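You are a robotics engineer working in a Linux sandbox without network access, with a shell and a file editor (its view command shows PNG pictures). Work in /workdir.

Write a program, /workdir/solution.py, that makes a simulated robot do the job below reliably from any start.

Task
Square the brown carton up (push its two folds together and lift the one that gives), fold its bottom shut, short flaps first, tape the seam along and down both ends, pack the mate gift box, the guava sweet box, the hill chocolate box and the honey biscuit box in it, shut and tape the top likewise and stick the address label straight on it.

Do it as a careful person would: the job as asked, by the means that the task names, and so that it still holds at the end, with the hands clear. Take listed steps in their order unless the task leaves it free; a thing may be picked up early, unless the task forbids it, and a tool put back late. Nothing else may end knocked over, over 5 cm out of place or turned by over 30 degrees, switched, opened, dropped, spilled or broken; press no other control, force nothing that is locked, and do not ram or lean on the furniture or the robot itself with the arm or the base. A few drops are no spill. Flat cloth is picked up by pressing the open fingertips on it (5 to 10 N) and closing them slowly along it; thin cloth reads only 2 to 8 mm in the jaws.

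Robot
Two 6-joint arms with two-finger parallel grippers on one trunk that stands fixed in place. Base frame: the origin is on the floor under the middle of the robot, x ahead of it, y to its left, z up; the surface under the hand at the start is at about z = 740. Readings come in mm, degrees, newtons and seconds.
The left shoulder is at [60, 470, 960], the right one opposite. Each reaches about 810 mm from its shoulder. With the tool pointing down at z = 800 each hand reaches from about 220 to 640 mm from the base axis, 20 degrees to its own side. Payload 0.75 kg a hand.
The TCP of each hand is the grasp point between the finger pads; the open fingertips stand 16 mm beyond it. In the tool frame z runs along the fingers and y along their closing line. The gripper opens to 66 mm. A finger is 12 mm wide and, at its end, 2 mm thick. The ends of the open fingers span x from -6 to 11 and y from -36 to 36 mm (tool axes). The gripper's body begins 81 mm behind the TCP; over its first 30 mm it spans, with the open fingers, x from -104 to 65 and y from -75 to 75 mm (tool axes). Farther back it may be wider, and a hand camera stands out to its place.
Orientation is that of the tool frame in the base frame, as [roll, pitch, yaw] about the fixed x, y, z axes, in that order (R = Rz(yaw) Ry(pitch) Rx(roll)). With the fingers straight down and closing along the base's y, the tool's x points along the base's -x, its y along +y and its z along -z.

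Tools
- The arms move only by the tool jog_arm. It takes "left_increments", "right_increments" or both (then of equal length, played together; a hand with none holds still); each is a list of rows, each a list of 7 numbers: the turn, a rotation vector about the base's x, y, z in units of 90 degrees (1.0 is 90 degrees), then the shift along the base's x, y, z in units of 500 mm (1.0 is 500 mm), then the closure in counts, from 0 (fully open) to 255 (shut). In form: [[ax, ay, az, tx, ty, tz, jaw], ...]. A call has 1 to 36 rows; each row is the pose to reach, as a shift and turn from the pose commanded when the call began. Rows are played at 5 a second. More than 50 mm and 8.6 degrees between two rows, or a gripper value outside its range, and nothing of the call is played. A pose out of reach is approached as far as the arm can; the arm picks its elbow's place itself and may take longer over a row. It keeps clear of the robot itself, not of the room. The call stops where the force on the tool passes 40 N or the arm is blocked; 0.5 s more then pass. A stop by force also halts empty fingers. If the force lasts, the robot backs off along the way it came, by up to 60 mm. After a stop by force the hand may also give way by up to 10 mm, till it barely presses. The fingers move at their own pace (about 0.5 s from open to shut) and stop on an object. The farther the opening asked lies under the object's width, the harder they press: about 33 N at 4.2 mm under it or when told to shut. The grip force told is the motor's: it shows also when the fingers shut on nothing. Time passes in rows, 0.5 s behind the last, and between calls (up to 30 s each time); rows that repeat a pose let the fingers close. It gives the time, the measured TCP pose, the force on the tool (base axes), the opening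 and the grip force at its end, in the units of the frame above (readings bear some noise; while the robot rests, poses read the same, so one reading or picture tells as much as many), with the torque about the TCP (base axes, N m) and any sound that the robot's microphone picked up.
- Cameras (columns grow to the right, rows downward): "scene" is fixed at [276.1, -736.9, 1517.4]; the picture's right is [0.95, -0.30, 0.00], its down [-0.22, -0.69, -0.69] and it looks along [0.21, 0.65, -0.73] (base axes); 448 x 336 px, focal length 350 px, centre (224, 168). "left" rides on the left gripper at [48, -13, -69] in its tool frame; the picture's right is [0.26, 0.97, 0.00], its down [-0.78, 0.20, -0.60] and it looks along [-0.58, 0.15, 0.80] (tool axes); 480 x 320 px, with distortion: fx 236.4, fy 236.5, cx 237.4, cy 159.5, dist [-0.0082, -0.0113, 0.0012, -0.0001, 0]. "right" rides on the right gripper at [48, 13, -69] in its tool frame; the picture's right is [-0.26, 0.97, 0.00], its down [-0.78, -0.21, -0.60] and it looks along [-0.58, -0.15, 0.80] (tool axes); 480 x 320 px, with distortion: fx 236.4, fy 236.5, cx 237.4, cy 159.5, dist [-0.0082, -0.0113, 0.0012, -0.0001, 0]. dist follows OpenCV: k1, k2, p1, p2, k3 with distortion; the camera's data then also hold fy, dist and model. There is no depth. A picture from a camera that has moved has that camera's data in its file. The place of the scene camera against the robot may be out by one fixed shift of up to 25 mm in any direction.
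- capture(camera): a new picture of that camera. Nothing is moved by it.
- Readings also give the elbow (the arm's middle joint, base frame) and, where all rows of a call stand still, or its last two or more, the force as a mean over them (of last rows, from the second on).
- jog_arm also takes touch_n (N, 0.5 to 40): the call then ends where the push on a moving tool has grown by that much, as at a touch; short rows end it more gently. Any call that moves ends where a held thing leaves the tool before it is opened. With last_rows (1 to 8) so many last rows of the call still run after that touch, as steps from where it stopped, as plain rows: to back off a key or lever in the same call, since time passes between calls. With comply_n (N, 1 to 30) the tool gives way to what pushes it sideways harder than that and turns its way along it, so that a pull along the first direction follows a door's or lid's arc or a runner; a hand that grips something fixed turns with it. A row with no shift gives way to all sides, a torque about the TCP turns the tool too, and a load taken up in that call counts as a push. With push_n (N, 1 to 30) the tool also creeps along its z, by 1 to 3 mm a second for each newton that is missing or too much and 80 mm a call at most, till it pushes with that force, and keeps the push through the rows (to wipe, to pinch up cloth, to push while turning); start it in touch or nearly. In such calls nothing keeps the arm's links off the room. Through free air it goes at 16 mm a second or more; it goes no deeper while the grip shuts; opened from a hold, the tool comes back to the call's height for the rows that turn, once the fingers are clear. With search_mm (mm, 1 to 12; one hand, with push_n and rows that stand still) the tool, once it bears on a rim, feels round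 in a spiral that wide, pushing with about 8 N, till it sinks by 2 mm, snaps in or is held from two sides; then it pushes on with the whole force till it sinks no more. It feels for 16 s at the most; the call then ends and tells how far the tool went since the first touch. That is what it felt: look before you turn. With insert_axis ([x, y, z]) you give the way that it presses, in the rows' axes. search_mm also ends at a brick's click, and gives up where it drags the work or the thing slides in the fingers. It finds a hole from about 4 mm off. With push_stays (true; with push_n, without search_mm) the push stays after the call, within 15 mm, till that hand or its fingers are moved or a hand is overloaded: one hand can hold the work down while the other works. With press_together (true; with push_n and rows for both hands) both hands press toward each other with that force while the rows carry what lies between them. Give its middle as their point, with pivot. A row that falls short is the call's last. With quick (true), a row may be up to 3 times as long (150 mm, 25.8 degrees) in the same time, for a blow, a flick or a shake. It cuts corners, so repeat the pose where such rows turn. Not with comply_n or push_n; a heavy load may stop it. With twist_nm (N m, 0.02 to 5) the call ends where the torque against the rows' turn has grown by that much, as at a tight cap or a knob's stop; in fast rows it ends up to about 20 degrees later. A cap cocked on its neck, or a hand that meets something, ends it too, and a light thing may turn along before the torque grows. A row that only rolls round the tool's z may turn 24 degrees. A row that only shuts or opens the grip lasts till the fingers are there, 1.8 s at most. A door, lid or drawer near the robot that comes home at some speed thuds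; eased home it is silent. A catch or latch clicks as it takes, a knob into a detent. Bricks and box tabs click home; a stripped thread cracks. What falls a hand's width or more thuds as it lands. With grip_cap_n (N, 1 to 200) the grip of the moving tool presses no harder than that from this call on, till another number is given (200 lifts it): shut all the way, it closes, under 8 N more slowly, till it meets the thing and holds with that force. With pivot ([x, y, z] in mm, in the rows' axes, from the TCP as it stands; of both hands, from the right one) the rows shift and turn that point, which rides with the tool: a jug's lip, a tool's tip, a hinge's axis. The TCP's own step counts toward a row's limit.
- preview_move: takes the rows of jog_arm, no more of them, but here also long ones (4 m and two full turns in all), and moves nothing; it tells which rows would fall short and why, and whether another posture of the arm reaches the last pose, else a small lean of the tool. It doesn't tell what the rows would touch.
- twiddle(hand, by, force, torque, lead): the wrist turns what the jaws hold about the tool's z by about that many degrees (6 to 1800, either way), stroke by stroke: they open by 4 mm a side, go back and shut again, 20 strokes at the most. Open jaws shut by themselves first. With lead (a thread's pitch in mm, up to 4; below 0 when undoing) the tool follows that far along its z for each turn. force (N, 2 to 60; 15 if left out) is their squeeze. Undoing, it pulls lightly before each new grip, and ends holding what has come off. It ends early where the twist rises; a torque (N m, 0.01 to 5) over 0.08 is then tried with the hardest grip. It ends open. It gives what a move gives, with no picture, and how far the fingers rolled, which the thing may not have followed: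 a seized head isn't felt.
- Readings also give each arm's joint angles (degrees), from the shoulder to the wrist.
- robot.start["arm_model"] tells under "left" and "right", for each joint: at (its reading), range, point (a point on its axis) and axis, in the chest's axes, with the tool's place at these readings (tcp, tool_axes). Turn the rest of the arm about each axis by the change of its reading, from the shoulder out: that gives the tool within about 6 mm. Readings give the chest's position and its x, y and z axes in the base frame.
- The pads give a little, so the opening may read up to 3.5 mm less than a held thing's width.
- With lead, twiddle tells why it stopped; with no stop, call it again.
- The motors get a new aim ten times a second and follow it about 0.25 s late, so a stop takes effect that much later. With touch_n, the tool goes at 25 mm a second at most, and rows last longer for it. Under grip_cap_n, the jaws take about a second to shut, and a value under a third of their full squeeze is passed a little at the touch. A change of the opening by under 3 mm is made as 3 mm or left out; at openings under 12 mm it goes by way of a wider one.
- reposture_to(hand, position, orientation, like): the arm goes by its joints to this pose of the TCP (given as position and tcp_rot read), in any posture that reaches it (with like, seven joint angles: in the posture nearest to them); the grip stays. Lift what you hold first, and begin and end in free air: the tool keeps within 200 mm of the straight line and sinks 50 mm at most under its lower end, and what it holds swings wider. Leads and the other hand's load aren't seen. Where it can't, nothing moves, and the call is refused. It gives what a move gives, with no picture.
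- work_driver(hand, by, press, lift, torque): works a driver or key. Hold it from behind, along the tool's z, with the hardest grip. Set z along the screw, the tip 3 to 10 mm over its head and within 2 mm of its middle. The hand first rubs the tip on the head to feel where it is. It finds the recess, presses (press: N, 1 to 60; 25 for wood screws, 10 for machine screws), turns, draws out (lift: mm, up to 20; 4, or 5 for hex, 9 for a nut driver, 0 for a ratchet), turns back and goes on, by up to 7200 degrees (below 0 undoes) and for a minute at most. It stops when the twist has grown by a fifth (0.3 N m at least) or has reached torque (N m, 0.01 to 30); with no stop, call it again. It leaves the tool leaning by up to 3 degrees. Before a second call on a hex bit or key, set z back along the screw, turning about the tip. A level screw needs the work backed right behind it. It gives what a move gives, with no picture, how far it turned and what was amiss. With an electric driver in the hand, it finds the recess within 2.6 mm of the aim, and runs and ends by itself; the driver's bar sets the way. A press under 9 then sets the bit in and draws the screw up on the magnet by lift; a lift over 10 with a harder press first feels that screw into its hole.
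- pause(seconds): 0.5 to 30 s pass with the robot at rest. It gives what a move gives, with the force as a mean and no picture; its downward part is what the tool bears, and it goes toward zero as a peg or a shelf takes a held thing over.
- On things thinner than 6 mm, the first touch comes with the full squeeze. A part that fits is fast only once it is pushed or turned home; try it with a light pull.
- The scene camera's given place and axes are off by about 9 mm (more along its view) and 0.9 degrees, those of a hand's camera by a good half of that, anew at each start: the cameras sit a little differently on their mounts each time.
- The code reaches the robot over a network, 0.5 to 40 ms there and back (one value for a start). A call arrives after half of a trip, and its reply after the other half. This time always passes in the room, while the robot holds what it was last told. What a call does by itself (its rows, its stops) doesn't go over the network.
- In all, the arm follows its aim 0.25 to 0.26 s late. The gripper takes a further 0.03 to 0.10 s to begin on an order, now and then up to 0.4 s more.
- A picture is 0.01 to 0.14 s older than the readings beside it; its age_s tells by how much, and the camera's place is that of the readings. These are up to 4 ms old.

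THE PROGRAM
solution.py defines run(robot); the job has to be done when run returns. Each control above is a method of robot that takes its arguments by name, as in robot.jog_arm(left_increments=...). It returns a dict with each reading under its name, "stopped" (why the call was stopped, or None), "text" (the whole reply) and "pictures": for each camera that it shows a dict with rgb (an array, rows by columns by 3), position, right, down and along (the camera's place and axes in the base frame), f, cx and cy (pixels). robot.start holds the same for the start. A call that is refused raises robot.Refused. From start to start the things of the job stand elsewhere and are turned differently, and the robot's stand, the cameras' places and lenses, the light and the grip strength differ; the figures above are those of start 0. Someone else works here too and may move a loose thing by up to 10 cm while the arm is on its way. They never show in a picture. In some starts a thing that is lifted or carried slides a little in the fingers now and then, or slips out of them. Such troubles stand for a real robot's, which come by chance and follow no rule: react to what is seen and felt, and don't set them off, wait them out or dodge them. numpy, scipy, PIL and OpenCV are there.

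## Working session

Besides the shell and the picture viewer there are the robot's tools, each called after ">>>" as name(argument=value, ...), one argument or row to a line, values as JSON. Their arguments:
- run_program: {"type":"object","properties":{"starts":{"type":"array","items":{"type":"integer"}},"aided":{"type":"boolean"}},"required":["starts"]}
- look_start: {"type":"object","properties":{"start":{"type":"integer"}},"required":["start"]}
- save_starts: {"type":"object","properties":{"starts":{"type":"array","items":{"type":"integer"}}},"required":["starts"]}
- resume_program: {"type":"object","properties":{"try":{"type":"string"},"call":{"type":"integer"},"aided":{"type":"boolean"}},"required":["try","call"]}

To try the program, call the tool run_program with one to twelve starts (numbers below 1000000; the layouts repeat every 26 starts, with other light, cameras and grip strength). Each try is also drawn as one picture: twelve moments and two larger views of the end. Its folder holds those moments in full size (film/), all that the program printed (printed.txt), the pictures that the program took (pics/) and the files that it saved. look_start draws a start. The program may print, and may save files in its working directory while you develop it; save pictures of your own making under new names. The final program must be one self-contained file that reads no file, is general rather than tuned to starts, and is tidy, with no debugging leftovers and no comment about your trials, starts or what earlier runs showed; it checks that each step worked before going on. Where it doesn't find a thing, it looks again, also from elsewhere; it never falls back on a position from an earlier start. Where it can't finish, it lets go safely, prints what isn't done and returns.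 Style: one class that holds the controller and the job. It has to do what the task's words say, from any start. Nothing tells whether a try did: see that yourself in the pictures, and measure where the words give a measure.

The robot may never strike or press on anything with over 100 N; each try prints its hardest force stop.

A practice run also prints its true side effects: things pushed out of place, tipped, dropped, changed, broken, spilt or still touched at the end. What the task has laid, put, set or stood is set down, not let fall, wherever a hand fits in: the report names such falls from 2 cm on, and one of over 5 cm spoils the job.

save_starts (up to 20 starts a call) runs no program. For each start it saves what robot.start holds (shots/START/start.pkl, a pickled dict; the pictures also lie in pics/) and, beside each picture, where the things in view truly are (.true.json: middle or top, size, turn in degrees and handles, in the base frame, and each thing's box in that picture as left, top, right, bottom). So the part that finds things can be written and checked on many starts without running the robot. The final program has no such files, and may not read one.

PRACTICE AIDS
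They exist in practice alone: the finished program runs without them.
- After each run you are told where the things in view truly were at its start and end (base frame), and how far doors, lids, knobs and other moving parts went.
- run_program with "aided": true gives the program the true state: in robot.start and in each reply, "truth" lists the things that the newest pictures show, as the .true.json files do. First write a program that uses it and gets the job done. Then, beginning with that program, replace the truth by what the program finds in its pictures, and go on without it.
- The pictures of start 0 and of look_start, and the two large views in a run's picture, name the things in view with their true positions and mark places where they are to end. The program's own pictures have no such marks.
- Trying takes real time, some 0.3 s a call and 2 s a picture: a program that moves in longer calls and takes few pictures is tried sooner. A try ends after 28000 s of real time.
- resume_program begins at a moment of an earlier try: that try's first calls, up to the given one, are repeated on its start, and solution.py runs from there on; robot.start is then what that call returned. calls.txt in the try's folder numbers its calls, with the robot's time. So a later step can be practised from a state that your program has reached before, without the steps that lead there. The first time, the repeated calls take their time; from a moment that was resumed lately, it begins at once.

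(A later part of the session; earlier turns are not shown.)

```bash
cd /workdir; cat src/d_start.py src/z_tail.py
```

```text
    # Finding the things

    def survey(self):
        """Finds everything on the table, and learns from these pictures how the arms' readings err."""
        stations = {LEFT: [((290, 260, 1200), (430, 130), 0), ((300, 90, 1120), (400, -110), 60),
                           ((440, 200, 1110), (430, -20), -55), ((330, 330, 1130), (430, 260), -20),
                           ((340, 290, 1130), (270, 250), 0)],
                    RIGHT: [((290, -340, 1220), (430, -270), 0), ((400, -480, 1130), (410, -300), 55),
                            ((330, -190, 1130), (410, -230), -60), ((370, -540, 1130), (460, -520), 10),
                            ((360, -520, 1130), (290, -540), 10)]}
        views = []
        for station in zip(*stations.values()):
            self.travel({h: [watching(h, vec(*eye), vec(*target, TABLE), roll)]
                         for h, (eye, target, roll) in zip(HANDS, station)})
            views += [self.look(h) for h in HANDS]
        self.study(views)

    def study(self, views):
        x, y = self.cells[..., 0], self.cells[..., 1]
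        place, score = self.scan(views[1::2], 'card', 10, (410, 270), range(-135, -44, 5), x > 220)
        if score < .3:
            raise RuntimeError('the flat carton is not to be seen')
        guess = place - 205 * heading(place[2])
        self.flat, _, agree = self.fit(views, lambda v: [('card', flat_shape(*v))], guess, (50, 50, 10),
                                       (32, 20, 12, 6, 4), calibrate=True)
        if agree < .5:
            raise RuntimeError('the flat carton does not look as it should')
        table = cv2.morphologyEx((self.floor_map(views, 'table', 0) > .3).astype(np.uint8), cv2.MORPH_OPEN, np.ones((7, 7)))
        self.tabletop = cv2.fillConvexPoly(np.zeros_like(table), cv2.convexHull(cv2.findNonZero(table)), 1) > 0
        found = {name: self.seek_box(name, views, y > place[1]) for name in BOXES}
        found = {name: box for name, box in found.items() if box is not None}

        def model(v):
            return [('card', flat_shape(*v[:3]))] + [(BOXES[name][0], faces(*block((*w[:2], TABLE), w[2], BOXES[name][1])))
                                                     for name, w in zip(found, v[3:].reshape(-1, 3))]

        guess = np.r_[self.flat, np.ravel([(*box.foot[:2], box.yaw) for box in found.values()])]
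        values = self.fit(views, model, guess, (50, 50, 10) * (len(found) + 1), (6, 4, 3), calibrate=True)[0]
        self.flat = values[:3]
        for name, w in zip(found, values[3:].reshape(-1, 3)):
            self.note_box(name, box_at(BOXES[name][1], *w))
        self.seek_label(views)
        self.seek_gun(views, y < place[1])
        self.floor = self.floor_map(views, 'table', 0) > 0
        for box in found.values():
            self.floor |= np.hypot(x - box.foot[0], y - box.foot[1]) < 75
        self.floor &= self.tabletop
        self.keep_free = self.body(LEFT, self.at_folds(*self.flat_spot(-90))[LEFT])
        self.goal = {h: self.corrected(h, self.aim[h], 1) for h in HANDS}

    def seek_box(self, name, views, region=True, expected=None):
        """Looks for a box: where it is expected, else anywhere, lying flat, on its side or propped up."""
        colour, flat = BOXES[name]

        def guesses():
            if expected:
                yield expected, 0
            for size, ways in ((flat, [(0, 0, 0, 0)]), ((flat[0], flat[2], flat[1]), [(.12, 0, 0, 0)]),
                               (flat, [(.2, 36, 0, 0), (.2, 24, 0, 28), (.2, 24, 0, -28), (.2, 14, 32, 0), (.2, 14, -32, 0)])):
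                place, score = self.scan(views, colour, size[2] + ways[0][1] / 2, size[:2], range(0, 180, 10), self.tabletop & region)
                for handicap, up, *tilt in ways if score > .4 else ():
                    yield box_at(size, *place, TABLE + up, *tilt), handicap

        best = None, .62
        for box, handicap in guesses():
            leeways = ((20, 20, 12, 10, 12, 12), (24, 14, 8, 4, 3)) if box.foot[2] > TABLE else ((20, 20, 1.5, 10, .1, .1), (14, 8, 4, 3))
            (x, y, z, yaw, *tilt), doubt, agree = self.fit(views, lambda v: [(colour, faces(*askew(box.size, *v)))],
                                                           (*box.foot, box.yaw, box.roll, box.pitch), *leeways, play=3)
            if agree - handicap > best[1] and doubt[:2].max() < 6:
                best = box_at(box.size, x, y, yaw, *((z, *tilt) if z > TABLE + 8 else ())), agree - handicap
            if best[1] > .78:
                break
        return best[0]

    def note_box(self, name, box):
        self.boxes[name], self.obstacles[name] = box, block(box.foot, box.yaw, box.size)

    def see_boxes(self, views):
        """Notes the boxes that have been moved since they were last seen."""
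        for name in set(self.boxes) - set(self.packed):
            box = self.seek_box(name, views, self.cells[..., 1] > -200, self.boxes[name])
            if box and norm(box.foot - self.boxes[name].foot) > 12:
                self.note_box(name, box)

    def seek_label(self, views):
        """Looks for the label on its feeder; its yaw points from its free end into the feeder."""
        place, score = self.scan(views, 'white', LABEL_HEIGHT, LABEL, range(-60, 61, 6),
                                 self.tabletop & (self.cells[..., 1] > self.flat[1] - 60))
        if score < .4:
            return False
        self.label = self.fit(views, lambda v: [('white', faces(*block((*v[:2], TABLE), v[2], (*LABEL, LABEL_HEIGHT)))[:1])],
                              place, (20, 20, 10), (8, 4, 3))[0]
        self.note_label()
        return True

    def note_label(self):
        foot, yaw = vec(*self.label[:2], TABLE), self.label[2]
        self.obstacles['feeder'] = block(foot + 26 * heading(yaw), yaw, (122, 120, LABEL_HEIGHT + 1))
        self.obstacles['label'] = block(foot + (LABEL_HEIGHT - 4) * Z, yaw, (*LABEL, 8))

    def seek_gun(self, views, region):
        """Looks for the tape gun on the table by its red handle; the roll tells which way round it lies."""
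        handle, score = self.scan(views, 'red', 42, (116, 24), range(-90, 90, 6), self.tabletop & region)
        if score < .35:
            return False
        roll = np.maximum(self.floor_map(views, 'red', 56), self.floor_map(views, 'orange', 52)).clip(0) * self.tabletop

        def roll_seen(place):
            return roll[np.linalg.norm(self.cells[..., :2] - on_gun(HUB, *place)[:2], axis=2) < 52].sum() * CELL ** 2

        guess = max(((*on_gun(vec(93, 17, 0), *handle[:2], yaw, side)[:2], yaw, side)
                     for yaw in (handle[2], handle[2] + 180) for side in (1, -1)), key=roll_seen)
        values, _, agree = self.fit(views, lambda v: [('red', gun_shape(*v, guess[3]))], guess[:3], (25, 25, 10), (16, 8, 4, 3))
        if agree < .55 or roll_seen(guess) < 700:
            return False
        self.note_gun(vec(*values, guess[3]))
        return True

    def note_gun(self, place):
        self.gun, self.obstacles['gun'] = place, block((*place[:2], TABLE), place[2], (307, 125, 58))

    def search(self, hand, what, seek, near):
        """Looks from further and further places round `near` until seek(views) succeeds."""
        views = []
        for offset in (0, 0), (0, 160), (0, -160), (130, 0), (-130, -60), (-130, 120):
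            target = vec(*(near[:2] + offset), TABLE)
            toward = unit((SHOULDER[hand] - target) * (1, 1, 0))
            poses = [watching(hand, target + toward * back + Z * 400, target) for back in range(40, 400, 40)]
            poses = [p for p in poses if leeway(hand, p) > 5]
            if poses:
                self.repose(hand, poses[0], False)
                views.append(self.look(hand))
                if seek(views):
                    return
        raise RuntimeError(f'the {what} is not to be seen')

    # The boxes

    def box_grip(self, box, end, lean, offset=0, tilt=0):
        """The open jaws astride a box, with the camera toward one of its ends."""
        way = heading(box.yaw) * end
        height = max(box.size[2] - 18, 6 + OPEN / 2 * sin(abs(tilt)))
        return tips_at(box.foot + way * offset + Z * height, turn(way * (tilt + end * box.roll)) @ leaning(way, (way, lean)), OPEN)

    def free_grip(self, hand, blocks, *grip, tilts=(0, 9, -9, 17, -17)):
        """Such a grip that the hand can reach, tilted sideways as little as it must be; else None."""
        for tilt in tilts:
            pose = self.box_grip(*grip, tilt)
            if (all(leeway(hand, p) > 3 for p in (pose, backed(pose, 50), raised(pose)))
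                    and all(clearance(self.body(hand, p), blocks) > 4 for p in (pose, backed(pose, 50)))):
                return pose
        return None

    def packing_ends(self, name, box):
        """The ends of a box with which the left hand can take it as it must for packing."""
        blocks = self.blocks(name, 'table', 'carton') + [block((*PACK_SPOT[:2], TABLE), PACK_SPOT[2], (200, 265, 195))]
        return [end for end in (1, -1) if box.foot[2] == TABLE and self.free_grip(LEFT, blocks, box, end, *STACKS[name][1:])]

    def well_placed(self, name, box):
        shape = block(box.foot, box.yaw, box.size)
        return (faces(*shape)[..., 1].min() > max(105, self.flat[1] + 60) and clearance(self.keep_free, [shape]) > 14
                and bool(self.packing_ends(name, box)))

    def box_grips(self, hand, blocks, box):
        return [(end, lean) for lean in (0, 15, -15, 28, -25, 38) for end in (1, -1) if self.free_grip(hand, blocks, box, end, lean, 0)]

    def room_round(self, box, blocks, floor):
        """The least gap between a box and the blocks; below zero also if it is not wholly on the given cells."""
        points = box.foot + 10 * Z + BOX_POINTS * box.size @ turn(Z * box.yaw).T
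        cells = np.round((points - self.cells[0, 0])[:, :2] / CELL).astype(int)
        return clearance(points, blocks) if floor[tuple(np.clip(cells, 0, np.array(floor.shape) - 1).T)].all() else -1

    def parking_plan(self, name, hand, suits, span):
        """A grip on a box, a free spot in a span of y that suits it, and the pose there."""
        box, blocks = self.boxes[name], self.blocks(name, 'table')
        grips = self.box_grips(hand, blocks, box)[:3]
        floor = cv2.erode(self.floor.astype(np.uint8), np.ones((7, 7)))
        spots = sorted(itertools.product(range(240, 640, 15), range(*span, 15), range(0, 180, 15)),
                       key=lambda s: s[1] + .5 * abs(s[0] - 340) + .4 * abs(s[2] - 90))
        for gap, (x, y, yaw) in itertools.product((34, 24), spots if grips else ()):
            spot = box_at(box.size, x, y, yaw)
            if norm((spot.foot - SHOULDER[hand])[:2]) > 720 or self.room_round(spot, blocks, floor) < gap:
                continue
            for (end, lean), way in itertools.product(grips, (1, -1)) if suits(spot) else ():
                if place := self.free_grip(hand, blocks, spot, way, lean, 0, tilts=[0] if hand == LEFT else (0, 12, -12)):
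                    return end, lean, spot, shifted(place, 0, 0)
        return None

    def find_box(self, name, hand=LEFT):
        def seek(views):
            box = self.seek_box(name, views, self.cells[..., 1] > -330)
            if box:
                self.note_box(name, box)
            return box

        self.search(hand, name, seek, self.boxes[name].foot if name in self.boxes else vec(400, 150, TABLE))

    def take_box(self, hand, name, end, lean, offset=0):
        """Looks closely at a box and grips it. Returns False if it has to be planned anew."""
        box, blocks = self.boxes[name], self.blocks(name, 'table')
        grip = self.free_grip(hand, blocks, box, end, lean, offset) or self.box_grip(box, end, lean, offset)
        stations = [shifted(backed(grip, back), grip[1][:, 0] * aside + up * Z) for back, aside, up in ((105, 22, 0), (75, 0, 0), (40, 0, 45))]
        self.travel({hand: [max(stations, key=lambda p: min(leeway(hand, p), clearance(self.body(hand, p), blocks) - 5, 3))]})
        seen = self.seek_box(name, [self.look(hand)], np.linalg.norm(self.cells - box.foot, axis=2) < 150, box)
        if not seen:
            self.find_box(name, hand)
            return False
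        self.note_box(name, seen)
        if norm(seen.foot - box.foot) > 14 or abs(wrap(seen.yaw - box.yaw)) > 10 or seen.size != box.size:
            return False
        twist = turn(Z * (seen.yaw - box.yaw))
        grip = seen.foot + twist @ (grip[0] - box.foot), twist @ grip[1], OPEN
        self.go(hand, backed(grip, 36))
        self.settle([hand])
        self.go(hand, grip, step=15)
        if self.lag(hand) @ grip[1][:, 2] < 9:
            self.grip([hand], 0, grip_cap_n=14)
            if self.holds(hand, box.size[1] + 2, 7):
                upright = self.box_grip(seen, end, lean, offset)
                corners = faces(*self.obstacles.pop(name)).reshape(-1, 3)
                self.load[hand] = (corners - upright[0]) @ upright[1]
                return True
        self.go(hand, grip, backed(grip, 70), step=20, grip_cap_n=200)
        return False

    def carried(self, hand, name, stop):
        """Whether the box is still in the hand; if not, it is looked for where it fell."""
        if not stop and self.holds(hand, self.boxes[name].size[1] + 2, 7):
            return True
        self.load[hand] = np.zeros((0, 3))
        self.boxes[name] = box_at(self.boxes[name].size, *self.tips(hand)[:2], 0)
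        self.go(hand, backed(self.goal[hand], 40, OPEN), grip_cap_n=200)
        self.find_box(name, hand)
        return False

    def put_box(self, hand):
        self.grip([hand], OPEN, grip_cap_n=200)
        self.load[hand] = np.zeros((0, 3))

    def park(self, name, relay):
        """Tries to move a box out of the carton's way or, as a relay, to where the left hand reaches it well.

        Returns False if there is no way to."""
        def handy(spot):
            return any(self.free_grip(LEFT, self.blocks(name, 'table'), spot, end, 0, 0) for end in (1, -1))

        hand = RIGHT if relay else LEFT
        plan = (self.parking_plan(name, hand, handy, (-90, 200)) if relay else
                self.parking_plan(name, hand, lambda spot: self.well_placed(name, spot), (150, 460)))
        if not plan:
            return False
        end, lean, spot, place = plan
        other = LEFT if relay else RIGHT
        if relay or self.goal[RIGHT][0][1] > -250:
            self.travel({other: [shifted(self.resting(other), -SIDE[other] * 120 * Y)]})
        if self.take_box(hand, name, end, lean):
            stop = self.travel({hand: [raised(self.goal[hand]), raised(place)]}, step=55, swing=14, hold=0)
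            if self.carried(hand, name, stop) and self.carried(hand, name, self.go(hand, shifted(place, -2 * Z), step=20)):
                self.put_box(hand)
                self.go(hand, backed(place, 60, OPEN))
                self.note_box(name, spot)
        return True

    def drag_box(self, name):
        """Draws a box that the jaws cannot get round into the open, with a fingertip on its top.

        Returns False if there is no need or no way to."""
        box, blocks = self.boxes[name], self.blocks(name, 'table')

        def spot(way, distance):
            return box_at(box.size, *(box.foot + way * distance)[:2], box.yaw, box.foot[2])

        def on_box(way, side, distance, up):
            tool = leaning(side * np.cross(Z, way), (way, 15))
            return tips_at(spot(way, distance).foot + (box.size[2] + up) * Z, tool, OPEN, np.sign(tool[:, 1] @ -way))

        def room(way, side, distance):
            poses = [on_box(way, side, *place) for place in itertools.product((0, distance / 2, distance), (0, 60))]
            if (min(min(leeway(LEFT, p), clearance(self.body(LEFT, p), blocks)) for p in poses) < 4
                    or min(self.room_round(spot(way, d), blocks, self.tabletop) for d in range(20, distance, 15)) < 2):
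                return 0
            end = spot(way, distance - 15)
            return bool(self.box_grips(LEFT, blocks, end)) * self.room_round(end, blocks, self.tabletop) / (distance + 50)

        if self.box_grips(LEFT, blocks, box):
            return False
        way, side, distance = max(itertools.product(map(heading, range(0, 360, 20)), (1, -1), (55, 85, 120)), key=lambda plan: room(*plan))
        if room(way, side, distance) <= 0:
            return False
        self.travel({LEFT: [on_box(way, side, 0, 60)]})
        self.go(LEFT, on_box(way, side, 0, 8), step=20, hold=1)
        self.feel_down([LEFT])
        press = self.pose(LEFT)[0][2] - on_box(way, side, 0, 7)[0][2]
        self.go(LEFT, on_box(way, side, 0, press), on_box(way, side, distance + 8, press), step=12, hold=1)
        self.go(LEFT, on_box(way, side, distance, 60))
        self.note_box(name, spot(way, distance))
        self.find_box(name)
        return True

    def make_room(self):
        """Moves the boxes that lie where the carton will be worked on; returns whether there were any to move."""
        for name in BOXES:
            if name not in self.boxes:
                self.find_box(name)
        for moves in range(14):
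            astray = sorted((n for n in BOXES if not self.well_placed(n, self.boxes[n])), key=lambda n: -self.boxes[n].foot[1])
            if not (any(self.park(name, relay) for relay in (False, True) for name in astray) or any(map(self.drag_box, astray))):
                break
        if min(box.foot[1] for box in self.boxes.values()) < 120:
            raise RuntimeError('a box is in the way and cannot be moved')
        return moves > 0

    # The whole job

    def steps(self):
        def shut(side, spot, tab):
            return [(f'fold the short {side} flaps', lambda: self.fold_short_flaps(self.spot_near(spot))),
                    (f'fold the long {side} flaps', lambda: self.fold_long_flaps(self.spot_near(spot))),
                    (f'tape the {side}', lambda: self.tape(self.spot_near(spot), tab))]

        return [('find the things', self.survey), ('make room', self.make_room), ('square the carton up', self.square_up),
                ('stand it up', self.stand_up), *shut('bottom', BOTTOM_SPOT, 60), ('turn it over', self.turn_over),
                ('pack the boxes', self.pack), *shut('top', TOP_SPOT, 47), ('stick the label on', self.stick_label)]

    def let_go(self):
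        """Sets down what the hands hold, and draws them back."""
        if self.gun_home is not None and self.has_gun():
            self.put_gun()
        for hand in HANDS:
            if len(self.load[hand]):
                position, tool, _ = self.pose(hand)
                self.go(hand, shifted(self.goal[hand], (TABLE - (self.load[hand] @ tool.T + position)[:, 2].min()) * Z), step=10, touch_n=12)
        self.grip(HANDS, OPEN)
        self.move({h: [shifted(backed(self.pose(h), 50), 60 * Z, OPEN)] for h in HANDS})

    def run(self):
        steps = self.steps()
        for k, (_, step) in enumerate(steps):
            try:
                step()
            except (RuntimeError, self.robot.Refused) as trouble:
                print(f'Stopped: {trouble}. Not done: ' + ', '.join(name for name, _ in steps[k:]) + '.')
                with contextlib.suppress(RuntimeError, self.robot.Refused):
                    self.let_go()
                return
        print('The carton is packed, taped and labelled.')


def run(robot):
    CartonJob(robot).run()
```

```bash
cd /workdir; cat src/a_head.py src/b_move.py
```

```text
"""Makes up, packs, tapes and labels a carton with two arms.

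Lengths are in mm and angles in degrees. A pose is (TCP position, tool axes, opening).
The carton's own axes are `along` its seam, toward the robot, and `across` it, toward the left.
"""
import contextlib
import itertools
import re
from types import SimpleNamespace

import cv2
import numpy as np
from scipy.spatial.transform import Rotation

X, Y, Z = np.eye(3)
HANDS = LEFT, RIGHT = 'left', 'right'
SIDE = {LEFT: -1, RIGHT: 1}

# The robot.
SHOULDER = {LEFT: np.array([60.0, 470, 960]), RIGHT: np.array([60.0, -470, 960])}
UPPER_ARM, ELBOW_CRANK, FOREARM, WRIST, REACH = 305.9, 11.31, 300.0, 199.7, 590.0
JOINT_LOW = np.array([-175, -104, 33, -175, -105, -175])
JOINT_HIGH = np.array([175, 70, 178, 175, 126, 175])
OPEN, FINGERTIP = 66.0, 16.0
STICTION = np.array([.2, .15, .4, .12, .12, .2])
GIVE = np.array([.7, .43, .27, .7, .4, 2.4])  # degrees per N m
# Spread of an arm's faults: joint zeros, place of the arm, place and turn of its camera.
FAULT_SPREAD = np.array([1, .4, .4, 3, 1.5, 3, 3, 3, 3, 3.5, 3.5, 3.5, .5, .5, .5])
EDGE_NOISE, CELL = 2.0, 4

# The things.
TABLE, TABLE_EDGE = 740.0, 225.0
HALF_LENGTH, HALF_WIDTH, WALL, FLAP = 122.0, 87.0, 101.0, 86.0
BOXES = {'mate gift box': ('green', (105, 55, 40)), 'guava sweet box': ('red', (90, 54, 34)),
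         'hill chocolate box': ('purple', (100, 48, 26)), 'honey biscuit box': ('yellow', (85, 55, 40))}
BOX_POINTS = np.array([(a, b, 0) for a in np.linspace(-.5, .5, 5) for b in (-.5, 0, .5)])
LABEL, LABEL_HEIGHT = (114, 76), 75
HANDLE, BUTT, HUB, ROLLER = np.array([(-52, -17, 0), (-106, -17, 0), (37, 10.5, 0), (141.5, -50.5, 0)])
# Where the TCP holds the gun, and the tool's axes in the gun's once it has sagged in the jaws.
GUN_GRIP, GUN_SAG = np.array([-56, -17, -2.0]), Rotation.from_euler('xy', (180, -51), degrees=True).as_matrix()
GUN_REACH = np.radians(ROLLER[0] - GUN_GRIP[0])  # how far the roller goes for each degree that the gun swings in the jaws
GUN_HULL = np.array([(x, y, z) for x, y in ((153, -58), (60, -48), (-153, -28), (-153, -6), (-5, 45), (37, 63), (80, 45)) for z in (-29, 29)])
# Where both arms reach the carton well, as (x, y, yaw of `across`).
BOTTOM_SPOT, TURN_SPOT, PACK_SPOT, TOP_SPOT = (372, -90, 67), (312, -85, 85), (360, -25, 85), (392, -90, 67)
# For each box: its place along the seam, the tool's lean toward the robot, and where along the box it is held.
STACKS = {'mate gift box': (-52, 30, 0), 'hill chocolate box': (-52, 30, 0),
          'guava sweet box': (60, -3, -18), 'honey biscuit box': (60, -3, -18)}
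# Colours as log(red / green) and log(blue / green), less those of the table.
TINTS = [('table', 0, 0), ('table', .07, -.09), ('table', -.05, .07), ('grey', .17, .22), ('grey', .1, .36),
         ('green', -.27, -.2), ('red', 1.1, .27), ('red', .75, .27), ('purple', .48, .68),
         ('yellow', .3, -.5), ('yellow', .5, -.7), ('card', .38, -.06), ('card', .53, -.2),
         ('orange', .8, -.15), ('orange', .8, -.55)]


def vec(*parts):
    return np.array(parts, float)


def norm(v):
    return float(np.linalg.norm(v))


def unit(v):
    return v / (norm(v) + 1e-12)


def wrap(angle, period=360):
    return (angle + period / 2) % period - period / 2


def sin(angle):
    return np.sin(np.radians(angle))


def cos(angle):
    return np.cos(np.radians(angle))


def heading(yaw):
    return vec(cos(yaw), sin(yaw), 0)


def yaw_of(v):
    return np.degrees(np.arctan2(v[1], v[0]))


def turn(rotation_vector):
    return cv2.Rodrigues(np.radians(rotation_vector))[0]


def turn_of(matrix):
    return Rotation.from_matrix(matrix).as_rotvec(degrees=True)


def axes(z, x):
    """Tool axes with the fingers along z and the camera's side toward x."""
    z = unit(z)
    y = unit(np.cross(z, x))
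    return np.column_stack([np.cross(y, z), y, z])


def leaning(camera_side, *leans):
    """Axes of a tool that points down and leans by each (direction, angle)."""
    return axes(-Z - sum(way * sin(angle) / cos(angle) for way, angle in leans), camera_side)


def tips_at(point, tool, opening, side=0):
    """The pose with the fingertips' middle (or, by `side`, one fingertip) at a point."""
    return point - tool @ vec(0, side * opening / 2, FINGERTIP), tool, opening


def shifted(pose, shift=0, opening=None):
    return pose[0] + shift, pose[1], pose[2] if opening is None else opening


def backed(pose, distance, opening=None):
    return shifted(pose, -distance * pose[1][:, 2], opening)


def raised(pose):
    return shifted(backed(pose, 25), 35 * Z)


def between(a, b, share):
    return a[0] + (b[0] - a[0]) * share, turn(turn_of(b[1] @ a[1].T) * share) @ a[1], b[2]


def steps(a, b, step, swing):
    return max(norm(b[0] - a[0]) / step, norm(turn_of(b[1] @ a[1].T)) / swing)


def watching(hand, eye, target, roll=0, opening=OPEN):
    """The pose from which a hand's camera sees a target just clear of the fingertips."""
    tool = axes(target - eye, (SHOULDER[hand] - eye) * (1, 1, 0) - 400 * Z) @ turn(Z * roll) @ turn(Y * 22)
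    return eye - tool @ vec(48, 13 * SIDE[hand], -69), tool, opening


def forward(hand, q):
    """TCP, tool axes and elbow at these joint angles."""
    side = SIDE[hand]
    upper = turn(Z * side * q[0]) @ turn(Y * (q[1] + ELBOW_CRANK))
    lower = upper @ turn(Y * (q[2] - ELBOW_CRANK))
    tool = lower @ turn(Z * side * q[3]) @ turn(Y * q[4]) @ turn(Z * side * q[5])
    elbow = SHOULDER[hand] + upper[:, 2] * UPPER_ARM
    return elbow + lower[:, 2] * FOREARM + tool[:, 2] * WRIST, tool, elbow


def inverse(hand, pose, flipped=False):
    """Joint angles for a pose; the arm is stretched toward one that is out of reach."""
    side = SIDE[hand]
    wrist = pose[0] - pose[1][:, 2] * WRIST - SHOULDER[hand]
    bend = np.degrees(np.arccos(np.clip((wrist @ wrist - UPPER_ARM ** 2 - FOREARM ** 2)
                                        / (2 * UPPER_ARM * FOREARM), -1, 1)))
    lean = yaw_of((wrist[2], norm(wrist[:2]))) - yaw_of((UPPER_ARM + FOREARM * cos(bend), FOREARM * sin(bend)))
    m = (turn(Z * yaw_of(wrist)) @ turn(Y * (lean + bend))).T @ pose[1]
    roll, pitch, spin = yaw_of(m[:, 2]), np.degrees(np.arccos(np.clip(m[2, 2], -1, 1))), yaw_of((-m[2, 0], m[2, 1]))
    if flipped:
        roll, pitch, spin = wrap(roll + 180), -pitch, wrap(spin + 180)
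    return vec(side * yaw_of(wrist), lean - ELBOW_CRANK, bend + ELBOW_CRANK, side * roll, pitch, side * spin)


def nudged(hand, pose, q, change):
    """A pose after a small change of its joint angles `q`."""
    (a, a_tool, _), (b, b_tool, _) = forward(hand, q), forward(hand, q + change)
    return pose[0] + b - a, b_tool @ a_tool.T @ pose[1], pose[2]


def sag(q):
    """How far the joints give under the arm's own weight."""
    return vec(0, sin(q[1] + ELBOW_CRANK) + .43 * sin(q[1] + q[2]), .62 * sin(q[1] + q[2]), 0, 0, 0)


def pressing(hand, pose, force):
    """The pose to aim at so that the soft joints put a force on the fingertips at a pose."""
    q = inverse(hand, pose)
    tips = np.array([backed(nudged(hand, pose, q, d), -FINGERTIP)[0] for d in np.eye(6)]) - backed(pose, -FINGERTIP)[0]
    return nudged(hand, pose, q, GIVE * np.degrees(tips @ force) / 1000)


def leeway(hand, pose, flipped=False):
    """Degrees between a pose and the nearest joint limit; below zero it is out of reach."""
    q = inverse(hand, pose, flipped)
    spare = REACH - norm(pose[0] - pose[1][:, 2] * WRIST - SHOULDER[hand])
    return min((q - JOINT_LOW).min(), (JOINT_HIGH - q).min(), spare / 2)


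def hull(opening):
    """Points on the outside of the gripper, in tool axes."""
    points = [(x * (6 + .4 * min(d, 57)), y * (opening / 2 + 2 + .5 * min(d, 57)), d)
              for d in (0, 15, 30, 52, 75) for x in (-1, 1) for y in (-1, 1)]
    points += itertools.product((-22, 22), (-75, -38, 0, 38, 75), (92, 121))
    points += itertools.product((-122, -85, -50), (-25, 25), (109, 156))
    points += itertools.product((42, 72), (-22, 22), (83, 110))
    points += itertools.product((-30, 30), (-30, 30), (160, 200, 240))
    return np.array(points) * (1, 1, -1) + Z * FINGERTIP


def block(foot, yaw, size):
    """An upright block as (middle, axes, half size)."""
    return vec(*foot) + Z * size[2] / 2, turn(Z * yaw), vec(*size) / 2


def askew(size, x, y, z, yaw, roll, pitch):
    """A block that is tilted about its middle."""
    middle, frame, half = block((x, y, z), yaw, size)
    return middle, frame @ turn(Y * pitch) @ turn(X * roll), half


def box_at(size, x, y, yaw, z=TABLE, roll=0, pitch=0):
    """A box by the middle of its underside; one that is propped up on something is higher, and may be tilted."""
    return SimpleNamespace(size=size, foot=vec(x, y, z), yaw=yaw, roll=roll, pitch=pitch)


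def clearance(points, blocks):
    """Least distance from points to blocks, negative inside."""
    return min((np.abs((points - middle) @ frame) - half).max(1).min() for middle, frame, half in blocks)


def quad(corner, a, b):
    return np.array([corner, corner + a, corner + a + b, corner + b])


def plate(middle, a, b):
    return quad(middle - a / 2 - b / 2, a, b)


def faces(middle, frame, half):
    """The top and the sides of a block."""
    a, b, c = (frame * half).T
    return np.array([plate(middle + c, 2 * a, 2 * b)] + [plate(middle + s * u, 2 * v, 2 * c)
                                                         for u, v in ((a, b), (b, a)) for s in (-1, 1)])


def flat_shape(x, y, yaw, gape=0):
    """The flat carton, by the middle of its left fold, the way to the right one, and how far its sheets gape."""
    fold, u, w = vec(x, y, TABLE), heading(yaw), heading(yaw + 90)
    sheets = (2, 170, 267, 10.5, 0, 1), (170, 410, 275, 13, 1, 0), (2, 240, 274, 3, 0, 0), (240, 410, 267, 6, 0, 1)
    return np.array([quad(fold + u * a + Z * (z + up * gape) - w * width / 2, u * (b - a) + Z * rise * gape, w * width)
                     for a, b, width, z, up, rise in sheets])


def tube_shape(x, y, yaw, angle):
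    """The opened carton on its side, given like the flat one, with the angle at its right foot."""
    u, w = heading(yaw), heading(yaw + 90)
    foot, floor, wall = vec(x, y, TABLE + 2), u * 2 * HALF_LENGTH, (u * cos(angle) + Z * sin(angle)) * 2 * HALF_WIDTH
    return np.array([plate(foot + floor / 2 + k * (wall + 2 * Z), floor, w * 275) for k in (0, 1)]
                    + [plate(foot + wall / 2 + k * floor + (4 * k - 2) * u, wall, w * 267) for k in (0, 1)])


def carton_shape(rim, x, y, yaw, shear, near, far, back, front):
    """The standing carton, with its flaps folded in by the four angles."""
    a, b, quads = heading(yaw + 90) * (HALF_LENGTH + 1.5), heading(yaw + shear) * (HALF_WIDTH + 1.5), []
    quads.append(plate(vec(x, y, TABLE), 2 * a, 2 * b))
    for out, side, top, angle in (a, b, rim - 4, near), (-a, b, rim - 4, far), (b, a, rim, back), (-b, a, rim, front):
        inward = unit(np.cross(np.cross(out, side), side))
        quads.append(quad(vec(x, y, TABLE) + out - side, 2 * side, Z * (top - TABLE)))
        width = side - 3 * unit(side)
        quads.append(quad(vec(x, y, top) + out - width, 2 * width, FLAP * (Z * cos(angle) + inward * sin(angle))))
    return np.array(quads)


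def on_gun(points, x, y, yaw, side):
    """Where points of the gun are when it lies on the table."""
    return points * vec(1, side, side) @ turn(Z * yaw).T + (x, y, TABLE + 29)


def gun_shape(x, y, yaw, side):
    """The red parts of the tape gun: its handle and the hub of the roll, which a plate covers on one side."""
    if side < 0:
        return on_gun(faces(vec(-101, -17, 0), np.eye(3), vec(52, 11, 15)), x, y, yaw, side)
    rim = [HUB + 36 * heading(a) + 27 * Z for a in range(0, 360, 20)]
    hub = [[HUB + 27 * Z, rim[k - 2], rim[k - 1], rim[k]] for k in range(0, 18, 2)]
    return on_gun(np.vstack([faces(vec(-93, -17, 0), np.eye(3), vec(60, 11, 15)), hub]), x, y, yaw, side)


def tape_shape(roller, frame):
    """The side of the gun's roll, and of the tape from there round the roller, that faces the carton."""
    bends = [HUB - ROLLER + 52 * heading(a) for a in (170, 220, 270)] + [11 * heading(a) for a in (265, 330)]
    return np.array([quad(a - 23 * Z, b - a, 46 * Z) for a, b in zip(bends, bends[1:])]) @ frame.T + roller


def label_shape(x, y, z, yaw, droop):
    """The label by the middle of its held end; the farther from there, the more steeply it hangs."""
    pieces = [LABEL[0] / 4 * (heading(yaw) * cos(droop * share) - Z * sin(droop * share)) for share in (0, .6, .9, 1)]
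    return np.array([plate(vec(x, y, z) + end - piece / 2, piece, LABEL[1] * heading(yaw + 90))
                     for piece, end in zip(pieces, np.cumsum(pieces, 0))])


def outline(quads, shape):
    """Points on the outline of quads in a picture, as (face, edge, share of it, outward normal)."""
    sides = np.roll(quads, -1, 1) - quads
    length = np.linalg.norm(sides, axis=2)
    counts = np.clip(length // 5, 1, 60).astype(int).ravel()
    face, edge = np.divmod(np.repeat(np.arange(len(counts)), counts), 4)
    share = np.concatenate([(np.arange(n) + .5) / n for n in counts])
    point = quads[face, edge] + share[:, None] * sides[face, edge]
    normal = sides[face, edge][:, ::-1] * (1, -1) / (length[face, edge, None] + 1e-9)

    def covered(p):
        offset = p[:, None, None] - quads
        cross = sides[..., 0] * offset[..., 1] - sides[..., 1] * offset[..., 0]
        return ((cross > 0).all(2) | (cross < 0).all(2)).any(1)

    ahead, behind = covered(point + .4 * normal), covered(point - .4 * normal)
    keep = (ahead != behind) & (point > 5).all(1) & (point < vec(shape[1], shape[0]) - 6).all(1)
    return face[keep], edge[keep], share[keep], (normal * np.where(ahead, -1, 1)[:, None])[keep]


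def sample(image, pixels):
    pixels = pixels.astype(np.float32)
    return cv2.remap(image, pixels[..., 0], pixels[..., 1], cv2.INTER_LINEAR)


class CartonJob:
    """The controller and the job. A step that cannot be done raises RuntimeError."""

    def __init__(self, robot):
        self.robot, self.now = robot, robot.start
        self.fault = {h: np.zeros(15) for h in HANDS}
        self.goal, self.lead, self.aim, self.command, self.drift = {}, {}, {}, {}, {}
        for hand in HANDS:
            self.take_up(hand, self.unsagged(hand))
        self.load = {h: np.zeros((0, 3)) for h in HANDS}
        self.table_tint = {h: vec(-.18, -.22) for h in HANDS}
        self.cells = np.stack(np.broadcast_arrays(*np.mgrid[140:800:CELL, -820:520:CELL], TABLE), -1)
        self.obstacles = {'table': block((400, 0, TABLE - 100), 0, (2000, 3000, 100)),
                          'stand': block((0, 0, 0), 0, (376, 1230, 833))}
        self.obstacles.update({h + ' shoulder': block(SHOULDER[h] * (1, 1, 0), 0, (160, 130, 940)) for h in HANDS})
        self.floor = self.tabletop = self.keep_free = self.flat = self.tube = self.carton = self.gun_home = self.label = None
        self.gun = vec(450, -520, 0, 0)  # x, y, yaw, and 1 if its hub is up, -1 if down, 0 if it has yet to be found
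        self.boxes, self.packed, self.heard, self.unsure, self.owed = {}, [], '', set(), {}
        self.ajar = self.gun_aside = self.gun_swing = 0

    # Moving

    def joints(self, hand):
        return np.delete(self.now[hand + '_joint angles'], 2)

    def read(self, hand):
        """The pose that the motors tell."""
        tool = Rotation.from_euler('xyz', self.now[hand + '_tcp_rot'], degrees=True).as_matrix()
        return vec(*self.now[hand + '_position']), tool, self.now[hand + '_grip_width']

    def unsagged(self, hand):
        """The command that would hold the hand where it is."""
        return nudged(hand, self.read(hand), self.joints(hand), -sag(self.joints(hand)))

    def flipped(self, hand):
        return self.joints(hand)[4] < 0

    def corrected(self, hand, pose, sign, flipped=None):
        """Turns a motor pose into the true one (sign 1), or a true one into the motors' (sign -1)."""
        fault = sign * self.fault[hand]
        q = inverse(hand, pose, self.flipped(hand) if flipped is None else flipped)
        return shifted(nudged(hand, pose, q, fault[:6]), fault[6:9])

    def pose(self, hand):
        return self.corrected(hand, self.read(hand), 1)

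    def tips(self, hand, side=0):
        position, tool, opening = self.pose(hand)
        return position + tool @ vec(0, side * opening / 2, FINGERTIP)

    def lag(self, hand):
        return self.goal[hand][0] - self.pose(hand)[0]

    def force(self, hand):
        return vec(*self.now.get(hand + '_mean force', self.now[hand + '_force']))

    def holds(self, hand, width, play=5):
        return abs(self.read(hand)[2] + 1 - width) < play

    def take_up(self, hand, command):
        """Starts afresh from the pose that the robot holds as its command."""
        q = inverse(hand, command, self.flipped(hand))
        self.command[hand], self.aim[hand] = command, nudged(hand, command, q, sag(q))
        self.goal[hand], self.drift[hand] = self.corrected(hand, self.aim[hand], 1), (q + sag(q), np.zeros(6))
        self.drop_lead(hand)

    def commanded(self, hand, aim):
        """The pose to command so that the joints, which sag and stick, come to a motor pose."""
        q, (last, drift) = inverse(hand, aim, self.flipped(hand)), self.drift[hand]
        drift = np.clip(drift + (q - last) / .15, -1, 1)
        self.aim[hand], self.drift[hand] = aim, (q, drift)
        return nudged(hand, aim, q, (STICTION + vec(0, sag(q)[1] / 2, 0, 0, 0, 0)) * drift - sag(q))

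    def send(self, rows, **options):
        """Plays rows of motor poses. Returns why it stopped: None, 'touch', 'slip' or 'jam'."""
        pace = 3 if 'quick' in options else 1
        queue = [{h: self.commanded(h, r[min(k, len(r) - 1)]) for h, r in rows.items()} for k in range(max(map(len, rows.values())))]
        while queue:
            part, done, queue, self.owed = [self.command], [], [self.owed | row for row in queue], {}
            for k, row in enumerate(queue):
                count = 1 + int(max(steps(part[-1][h], row[h], 49 * pace, 8.4 * pace) for h in row))
                part, done = part + [{h: between(part[-1][h], row[h], (n + 1) / count) for h in row} for n in range(count)], done + [k] * count
            increments = {h + '_increments': [np.r_[turn_of(r[h][1] @ part[0][h][1].T) / 90, (r[h][0] - part[0][h][0]) / 500,
                                                    np.clip(255 * (1 - r[h][2] / OPEN), 0, 255)].tolist()
                                              for r in part[1:37]] for h in queue[0]}
            self.now = self.robot.jog_arm(**increments, **options)
            self.heard += ' '.join(re.findall('heard:.*', self.now['text']))
            short = re.search(r'out of reach.*?row (\d+).*short by ([\d.]+) mm', self.now['text'])
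            why = self.now['stopped'] or short and float(short.group(2)) > 14 and short.group(0)
            if not why:
                k = int(short.group(1)) if short else 36
                self.command = self.command | part[:k + 1][-1]
                self.unsure.update(rows if short else ())
                queue = queue[done[k]:] if len(done) > k else []
                continue
            number = re.search(r'row (\d+)', why)
            k = int(np.clip(int(number.group(1)) if number else 1, 1, len(done)))
            self.owed = {h: queue[0].get(h, self.command[h]) for h in HANDS if h not in rows}
            self.command = self.command | part[k]
            for hand in HANDS:
                self.command[hand] = shifted(self.unsagged(hand), 0, self.command[hand][2])
                self.unsure.add(hand)
            if 'held thing' in why and not any(len(self.load[h]) for h in HANDS):
                queue = queue[done[k - 1] + 1:] or queue[-1:]
                continue
            for hand in rows:
                self.take_up(hand, self.command[hand])
            return 'touch' if 'as was asked' in why else 'slip' if 'held thing' in why else 'jam'
        return None

    def move(self, ways, step=30, swing=7, hold=0, **options):
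        """Takes the hands in straight lines, and together, through their lists of poses."""
        rows, last = {h: [] for h in ways}, dict(self.aim)
        for poses in zip(*ways.values()):
            aims = {h: self.corrected(h, (p[0] + self.lead[h][0], self.lead[h][1] @ p[1], p[2]), -1)
                    for h, p in zip(ways, poses)}
            count = max(1, int(np.ceil(max(steps(last[h], aims[h], step, swing) for h in ways))))
            for h in ways:
                rows[h] += [between(last[h], aims[h], (k + 1) / count) for k in range(count)]
            last = aims
        self.goal.update({h: way[-1] for h, way in ways.items()})
        return self.send({h: r + r[-1:] * hold for h, r in rows.items()}, **options)

    def go(self, hand, *poses, **options):
        return self.move({hand: poses}, **options)

    def grip(self, hands, opening, **options):
        self.goal.update({h: shifted(self.goal[h], 0, opening) for h in hands})
        return self.send({h: [shifted(self.aim[h], 0, opening)] for h in hands}, **options)

    def correct_lead(self, hand, gain=1.0, limit=45):
        shift, twist = self.lead[hand]
        shift = shift + gain * self.lag(hand)
        miss = turn_of(self.goal[hand][1] @ self.pose(hand)[1].T)
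        self.lead[hand] = unit(shift) * min(norm(shift), limit), turn(miss * (gain == 1)) @ twist

    def settle(self, hands, tolerance=2.5, tries=2):
        """Makes up for the soft joints until the hands stand at their goals."""
        for _ in range(tries):
            if max(norm(self.lag(h)) for h in hands) < tolerance:
                return
            for h in hands:
                self.correct_lead(h)
            self.move({h: [self.goal[h]] for h in hands})

    def follow(self, ways, gain=.6, limit=30):
        """Leads the hands through poses against a load, pose by pose. Returns whether they got through."""
        for poses in zip(*ways.values()):
            stop = self.move({h: [p] for h, p in zip(ways, poses)}, step=12)
            if stop == 'jam' or max(norm(self.force(h)) for h in ways) > limit:
                return False
            for h in ways:
                self.correct_lead(h, gain)
        return True

    def feel_down(self, hands):
        """Lowers the hands in small steps till they no longer follow."""
        for _ in range(8):
            before = {h: self.tips(h)[2] for h in hands}
            self.move({h: [shifted(self.goal[h], -4 * Z)] for h in hands}, hold=1)
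            hands = [h for h in hands if before[h] - self.tips(h)[2] > 1.5]
            if not hands:
                return

    def drop_lead(self, *hands):
        self.lead.update({h: (np.zeros(3), np.eye(3)) for h in hands})

    def body(self, hand, pose):
        """Points on the gripper, its load and the underside of the forearm."""
        forearm = np.linspace(pose[0] - pose[1][:, 2] * WRIST, forward(hand, inverse(hand, pose))[2], 5) - 30 * Z
        return np.vstack([np.vstack([hull(pose[2]), self.load[hand]]) @ pose[1].T + pose[0], forearm])

    def blocks(self, *without):
        return [b for name, b in self.obstacles.items() if name not in without]

    def route(self, hand, start, end, opening, blocks):
        """Joint angles along a free way between two sets of them, lifted as little as needed."""
        def lifted(q, angle):
            up = forward(hand, q - vec(0, angle, 0, 0, 0, 0))
            pose = up[0] + (forward(hand, q)[1] - up[1])[:, 2] * WRIST, forward(hand, q)[1]
            return np.clip(inverse(hand, pose, q[4] < 0), JOINT_LOW, JOINT_HIGH)

        best = None
        for rise, fall in (0, 0), (10, 0), (0, 10), (10, 10), (20, 8), (8, 20), (20, 20), (32, 15), (15, 32), (35, 35):
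            knots = [start] + [lifted(q, a) for q, a in ((start, rise), (end, fall)) if a] + [end]
            way = np.vstack([start] + [np.linspace(a, b, 2 + int(np.abs(b - a).max() / 3))[1:]
                                       for a, b in zip(knots, knots[1:])])
            poses = [(*forward(hand, q)[:2], opening) for q in way]
            gaps = np.array([clearance(self.body(hand, p), blocks) for p in poses])
            gone = np.cumsum([0] + [norm(a[0] - b[0]) for a, b in zip(poses, poses[1:])])
            spare = (gaps - np.minimum(22, np.minimum(gaps[0] + gone / 8, gaps[-1] + (gone[-1] - gone) / 8))).min()
            if best is None or spare > best[0] + 2:
                best = spare, way
            if spare > -4:
                break
        return best[1]

    def travel(self, ways, step=75, swing=16, hold=1):
        """Takes the hands quickly by their joints through lists of poses, round what is in the way."""
        rows = {}
        for hand, way in ways.items():
            blocks, flipped = self.blocks(), self.flipped(hand)
            for other in set(HANDS) - set(ways):
                position, tool, _ = self.pose(other)
                blocks.append((position + tool @ vec(-20, 0, -140), tool, vec(95, 70, 70)))
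            last, poses, q = self.aim[hand], [], inverse(hand, self.aim[hand], flipped)
            for pose in way:
                if leeway(hand, pose, flipped) < -8:
                    raise RuntimeError(f'the {hand} hand does not reach {pose[0].round()}')
                route = self.route(hand, q, inverse(hand, self.corrected(hand, pose, -1), flipped), pose[2], blocks)
                fine = [(*forward(hand, a + (b - a) * k / 3)[:2], pose[2]) for a, b in zip(route, route[1:]) for k in (1, 2, 3)]
                for this, following in zip(fine, fine[1:] + [None]):
                    if following is None or steps(last, following, step, swing) > 1:
                        poses.append(last := this)
                q = route[-1]
            rows[hand] = poses + poses[-1:] * hold
            self.goal[hand] = way[-1]
        self.drop_lead(*ways)
        stop = self.send(rows, quick=True)
        if stop == 'jam':
            raise RuntimeError('an arm was stopped on its way')
        for hand in self.unsure & set(ways) if hold and not stop else ():
            (position, tool, opening), aim, read = self.command[hand], self.aim[hand], self.read(hand)
            self.command[hand] = position + read[0] - aim[0], read[1] @ aim[1].T @ tool, opening
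            self.unsure.remove(hand)
        return stop

    def repose(self, hand, pose, flipped):
        """Goes to a pose in free air, with the wrist bent the other way if need be."""
        if flipped == self.flipped(hand):
            self.travel({hand: [pose]})
            return
        aim = shifted(self.corrected(hand, pose, -1, flipped), 0, self.aim[hand][2])
        self.now = self.robot.reposture_to(
            hand=hand, position=aim[0].tolist(), like=np.insert(inverse(hand, aim, flipped), 2, 0).tolist(),
            orientation=Rotation.from_matrix(aim[1]).as_euler('xyz', degrees=True).tolist())
        if self.now['stopped']:
            raise RuntimeError('an arm was stopped on its way')
        self.take_up(hand, aim)
        self.unsure.discard(hand)
        self.owed.pop(hand, None)

    def resting(self, hand):
        return watching(hand, vec(300, -SIDE[hand] * 330 - 70, 1180), vec(345, -90, 845))
```

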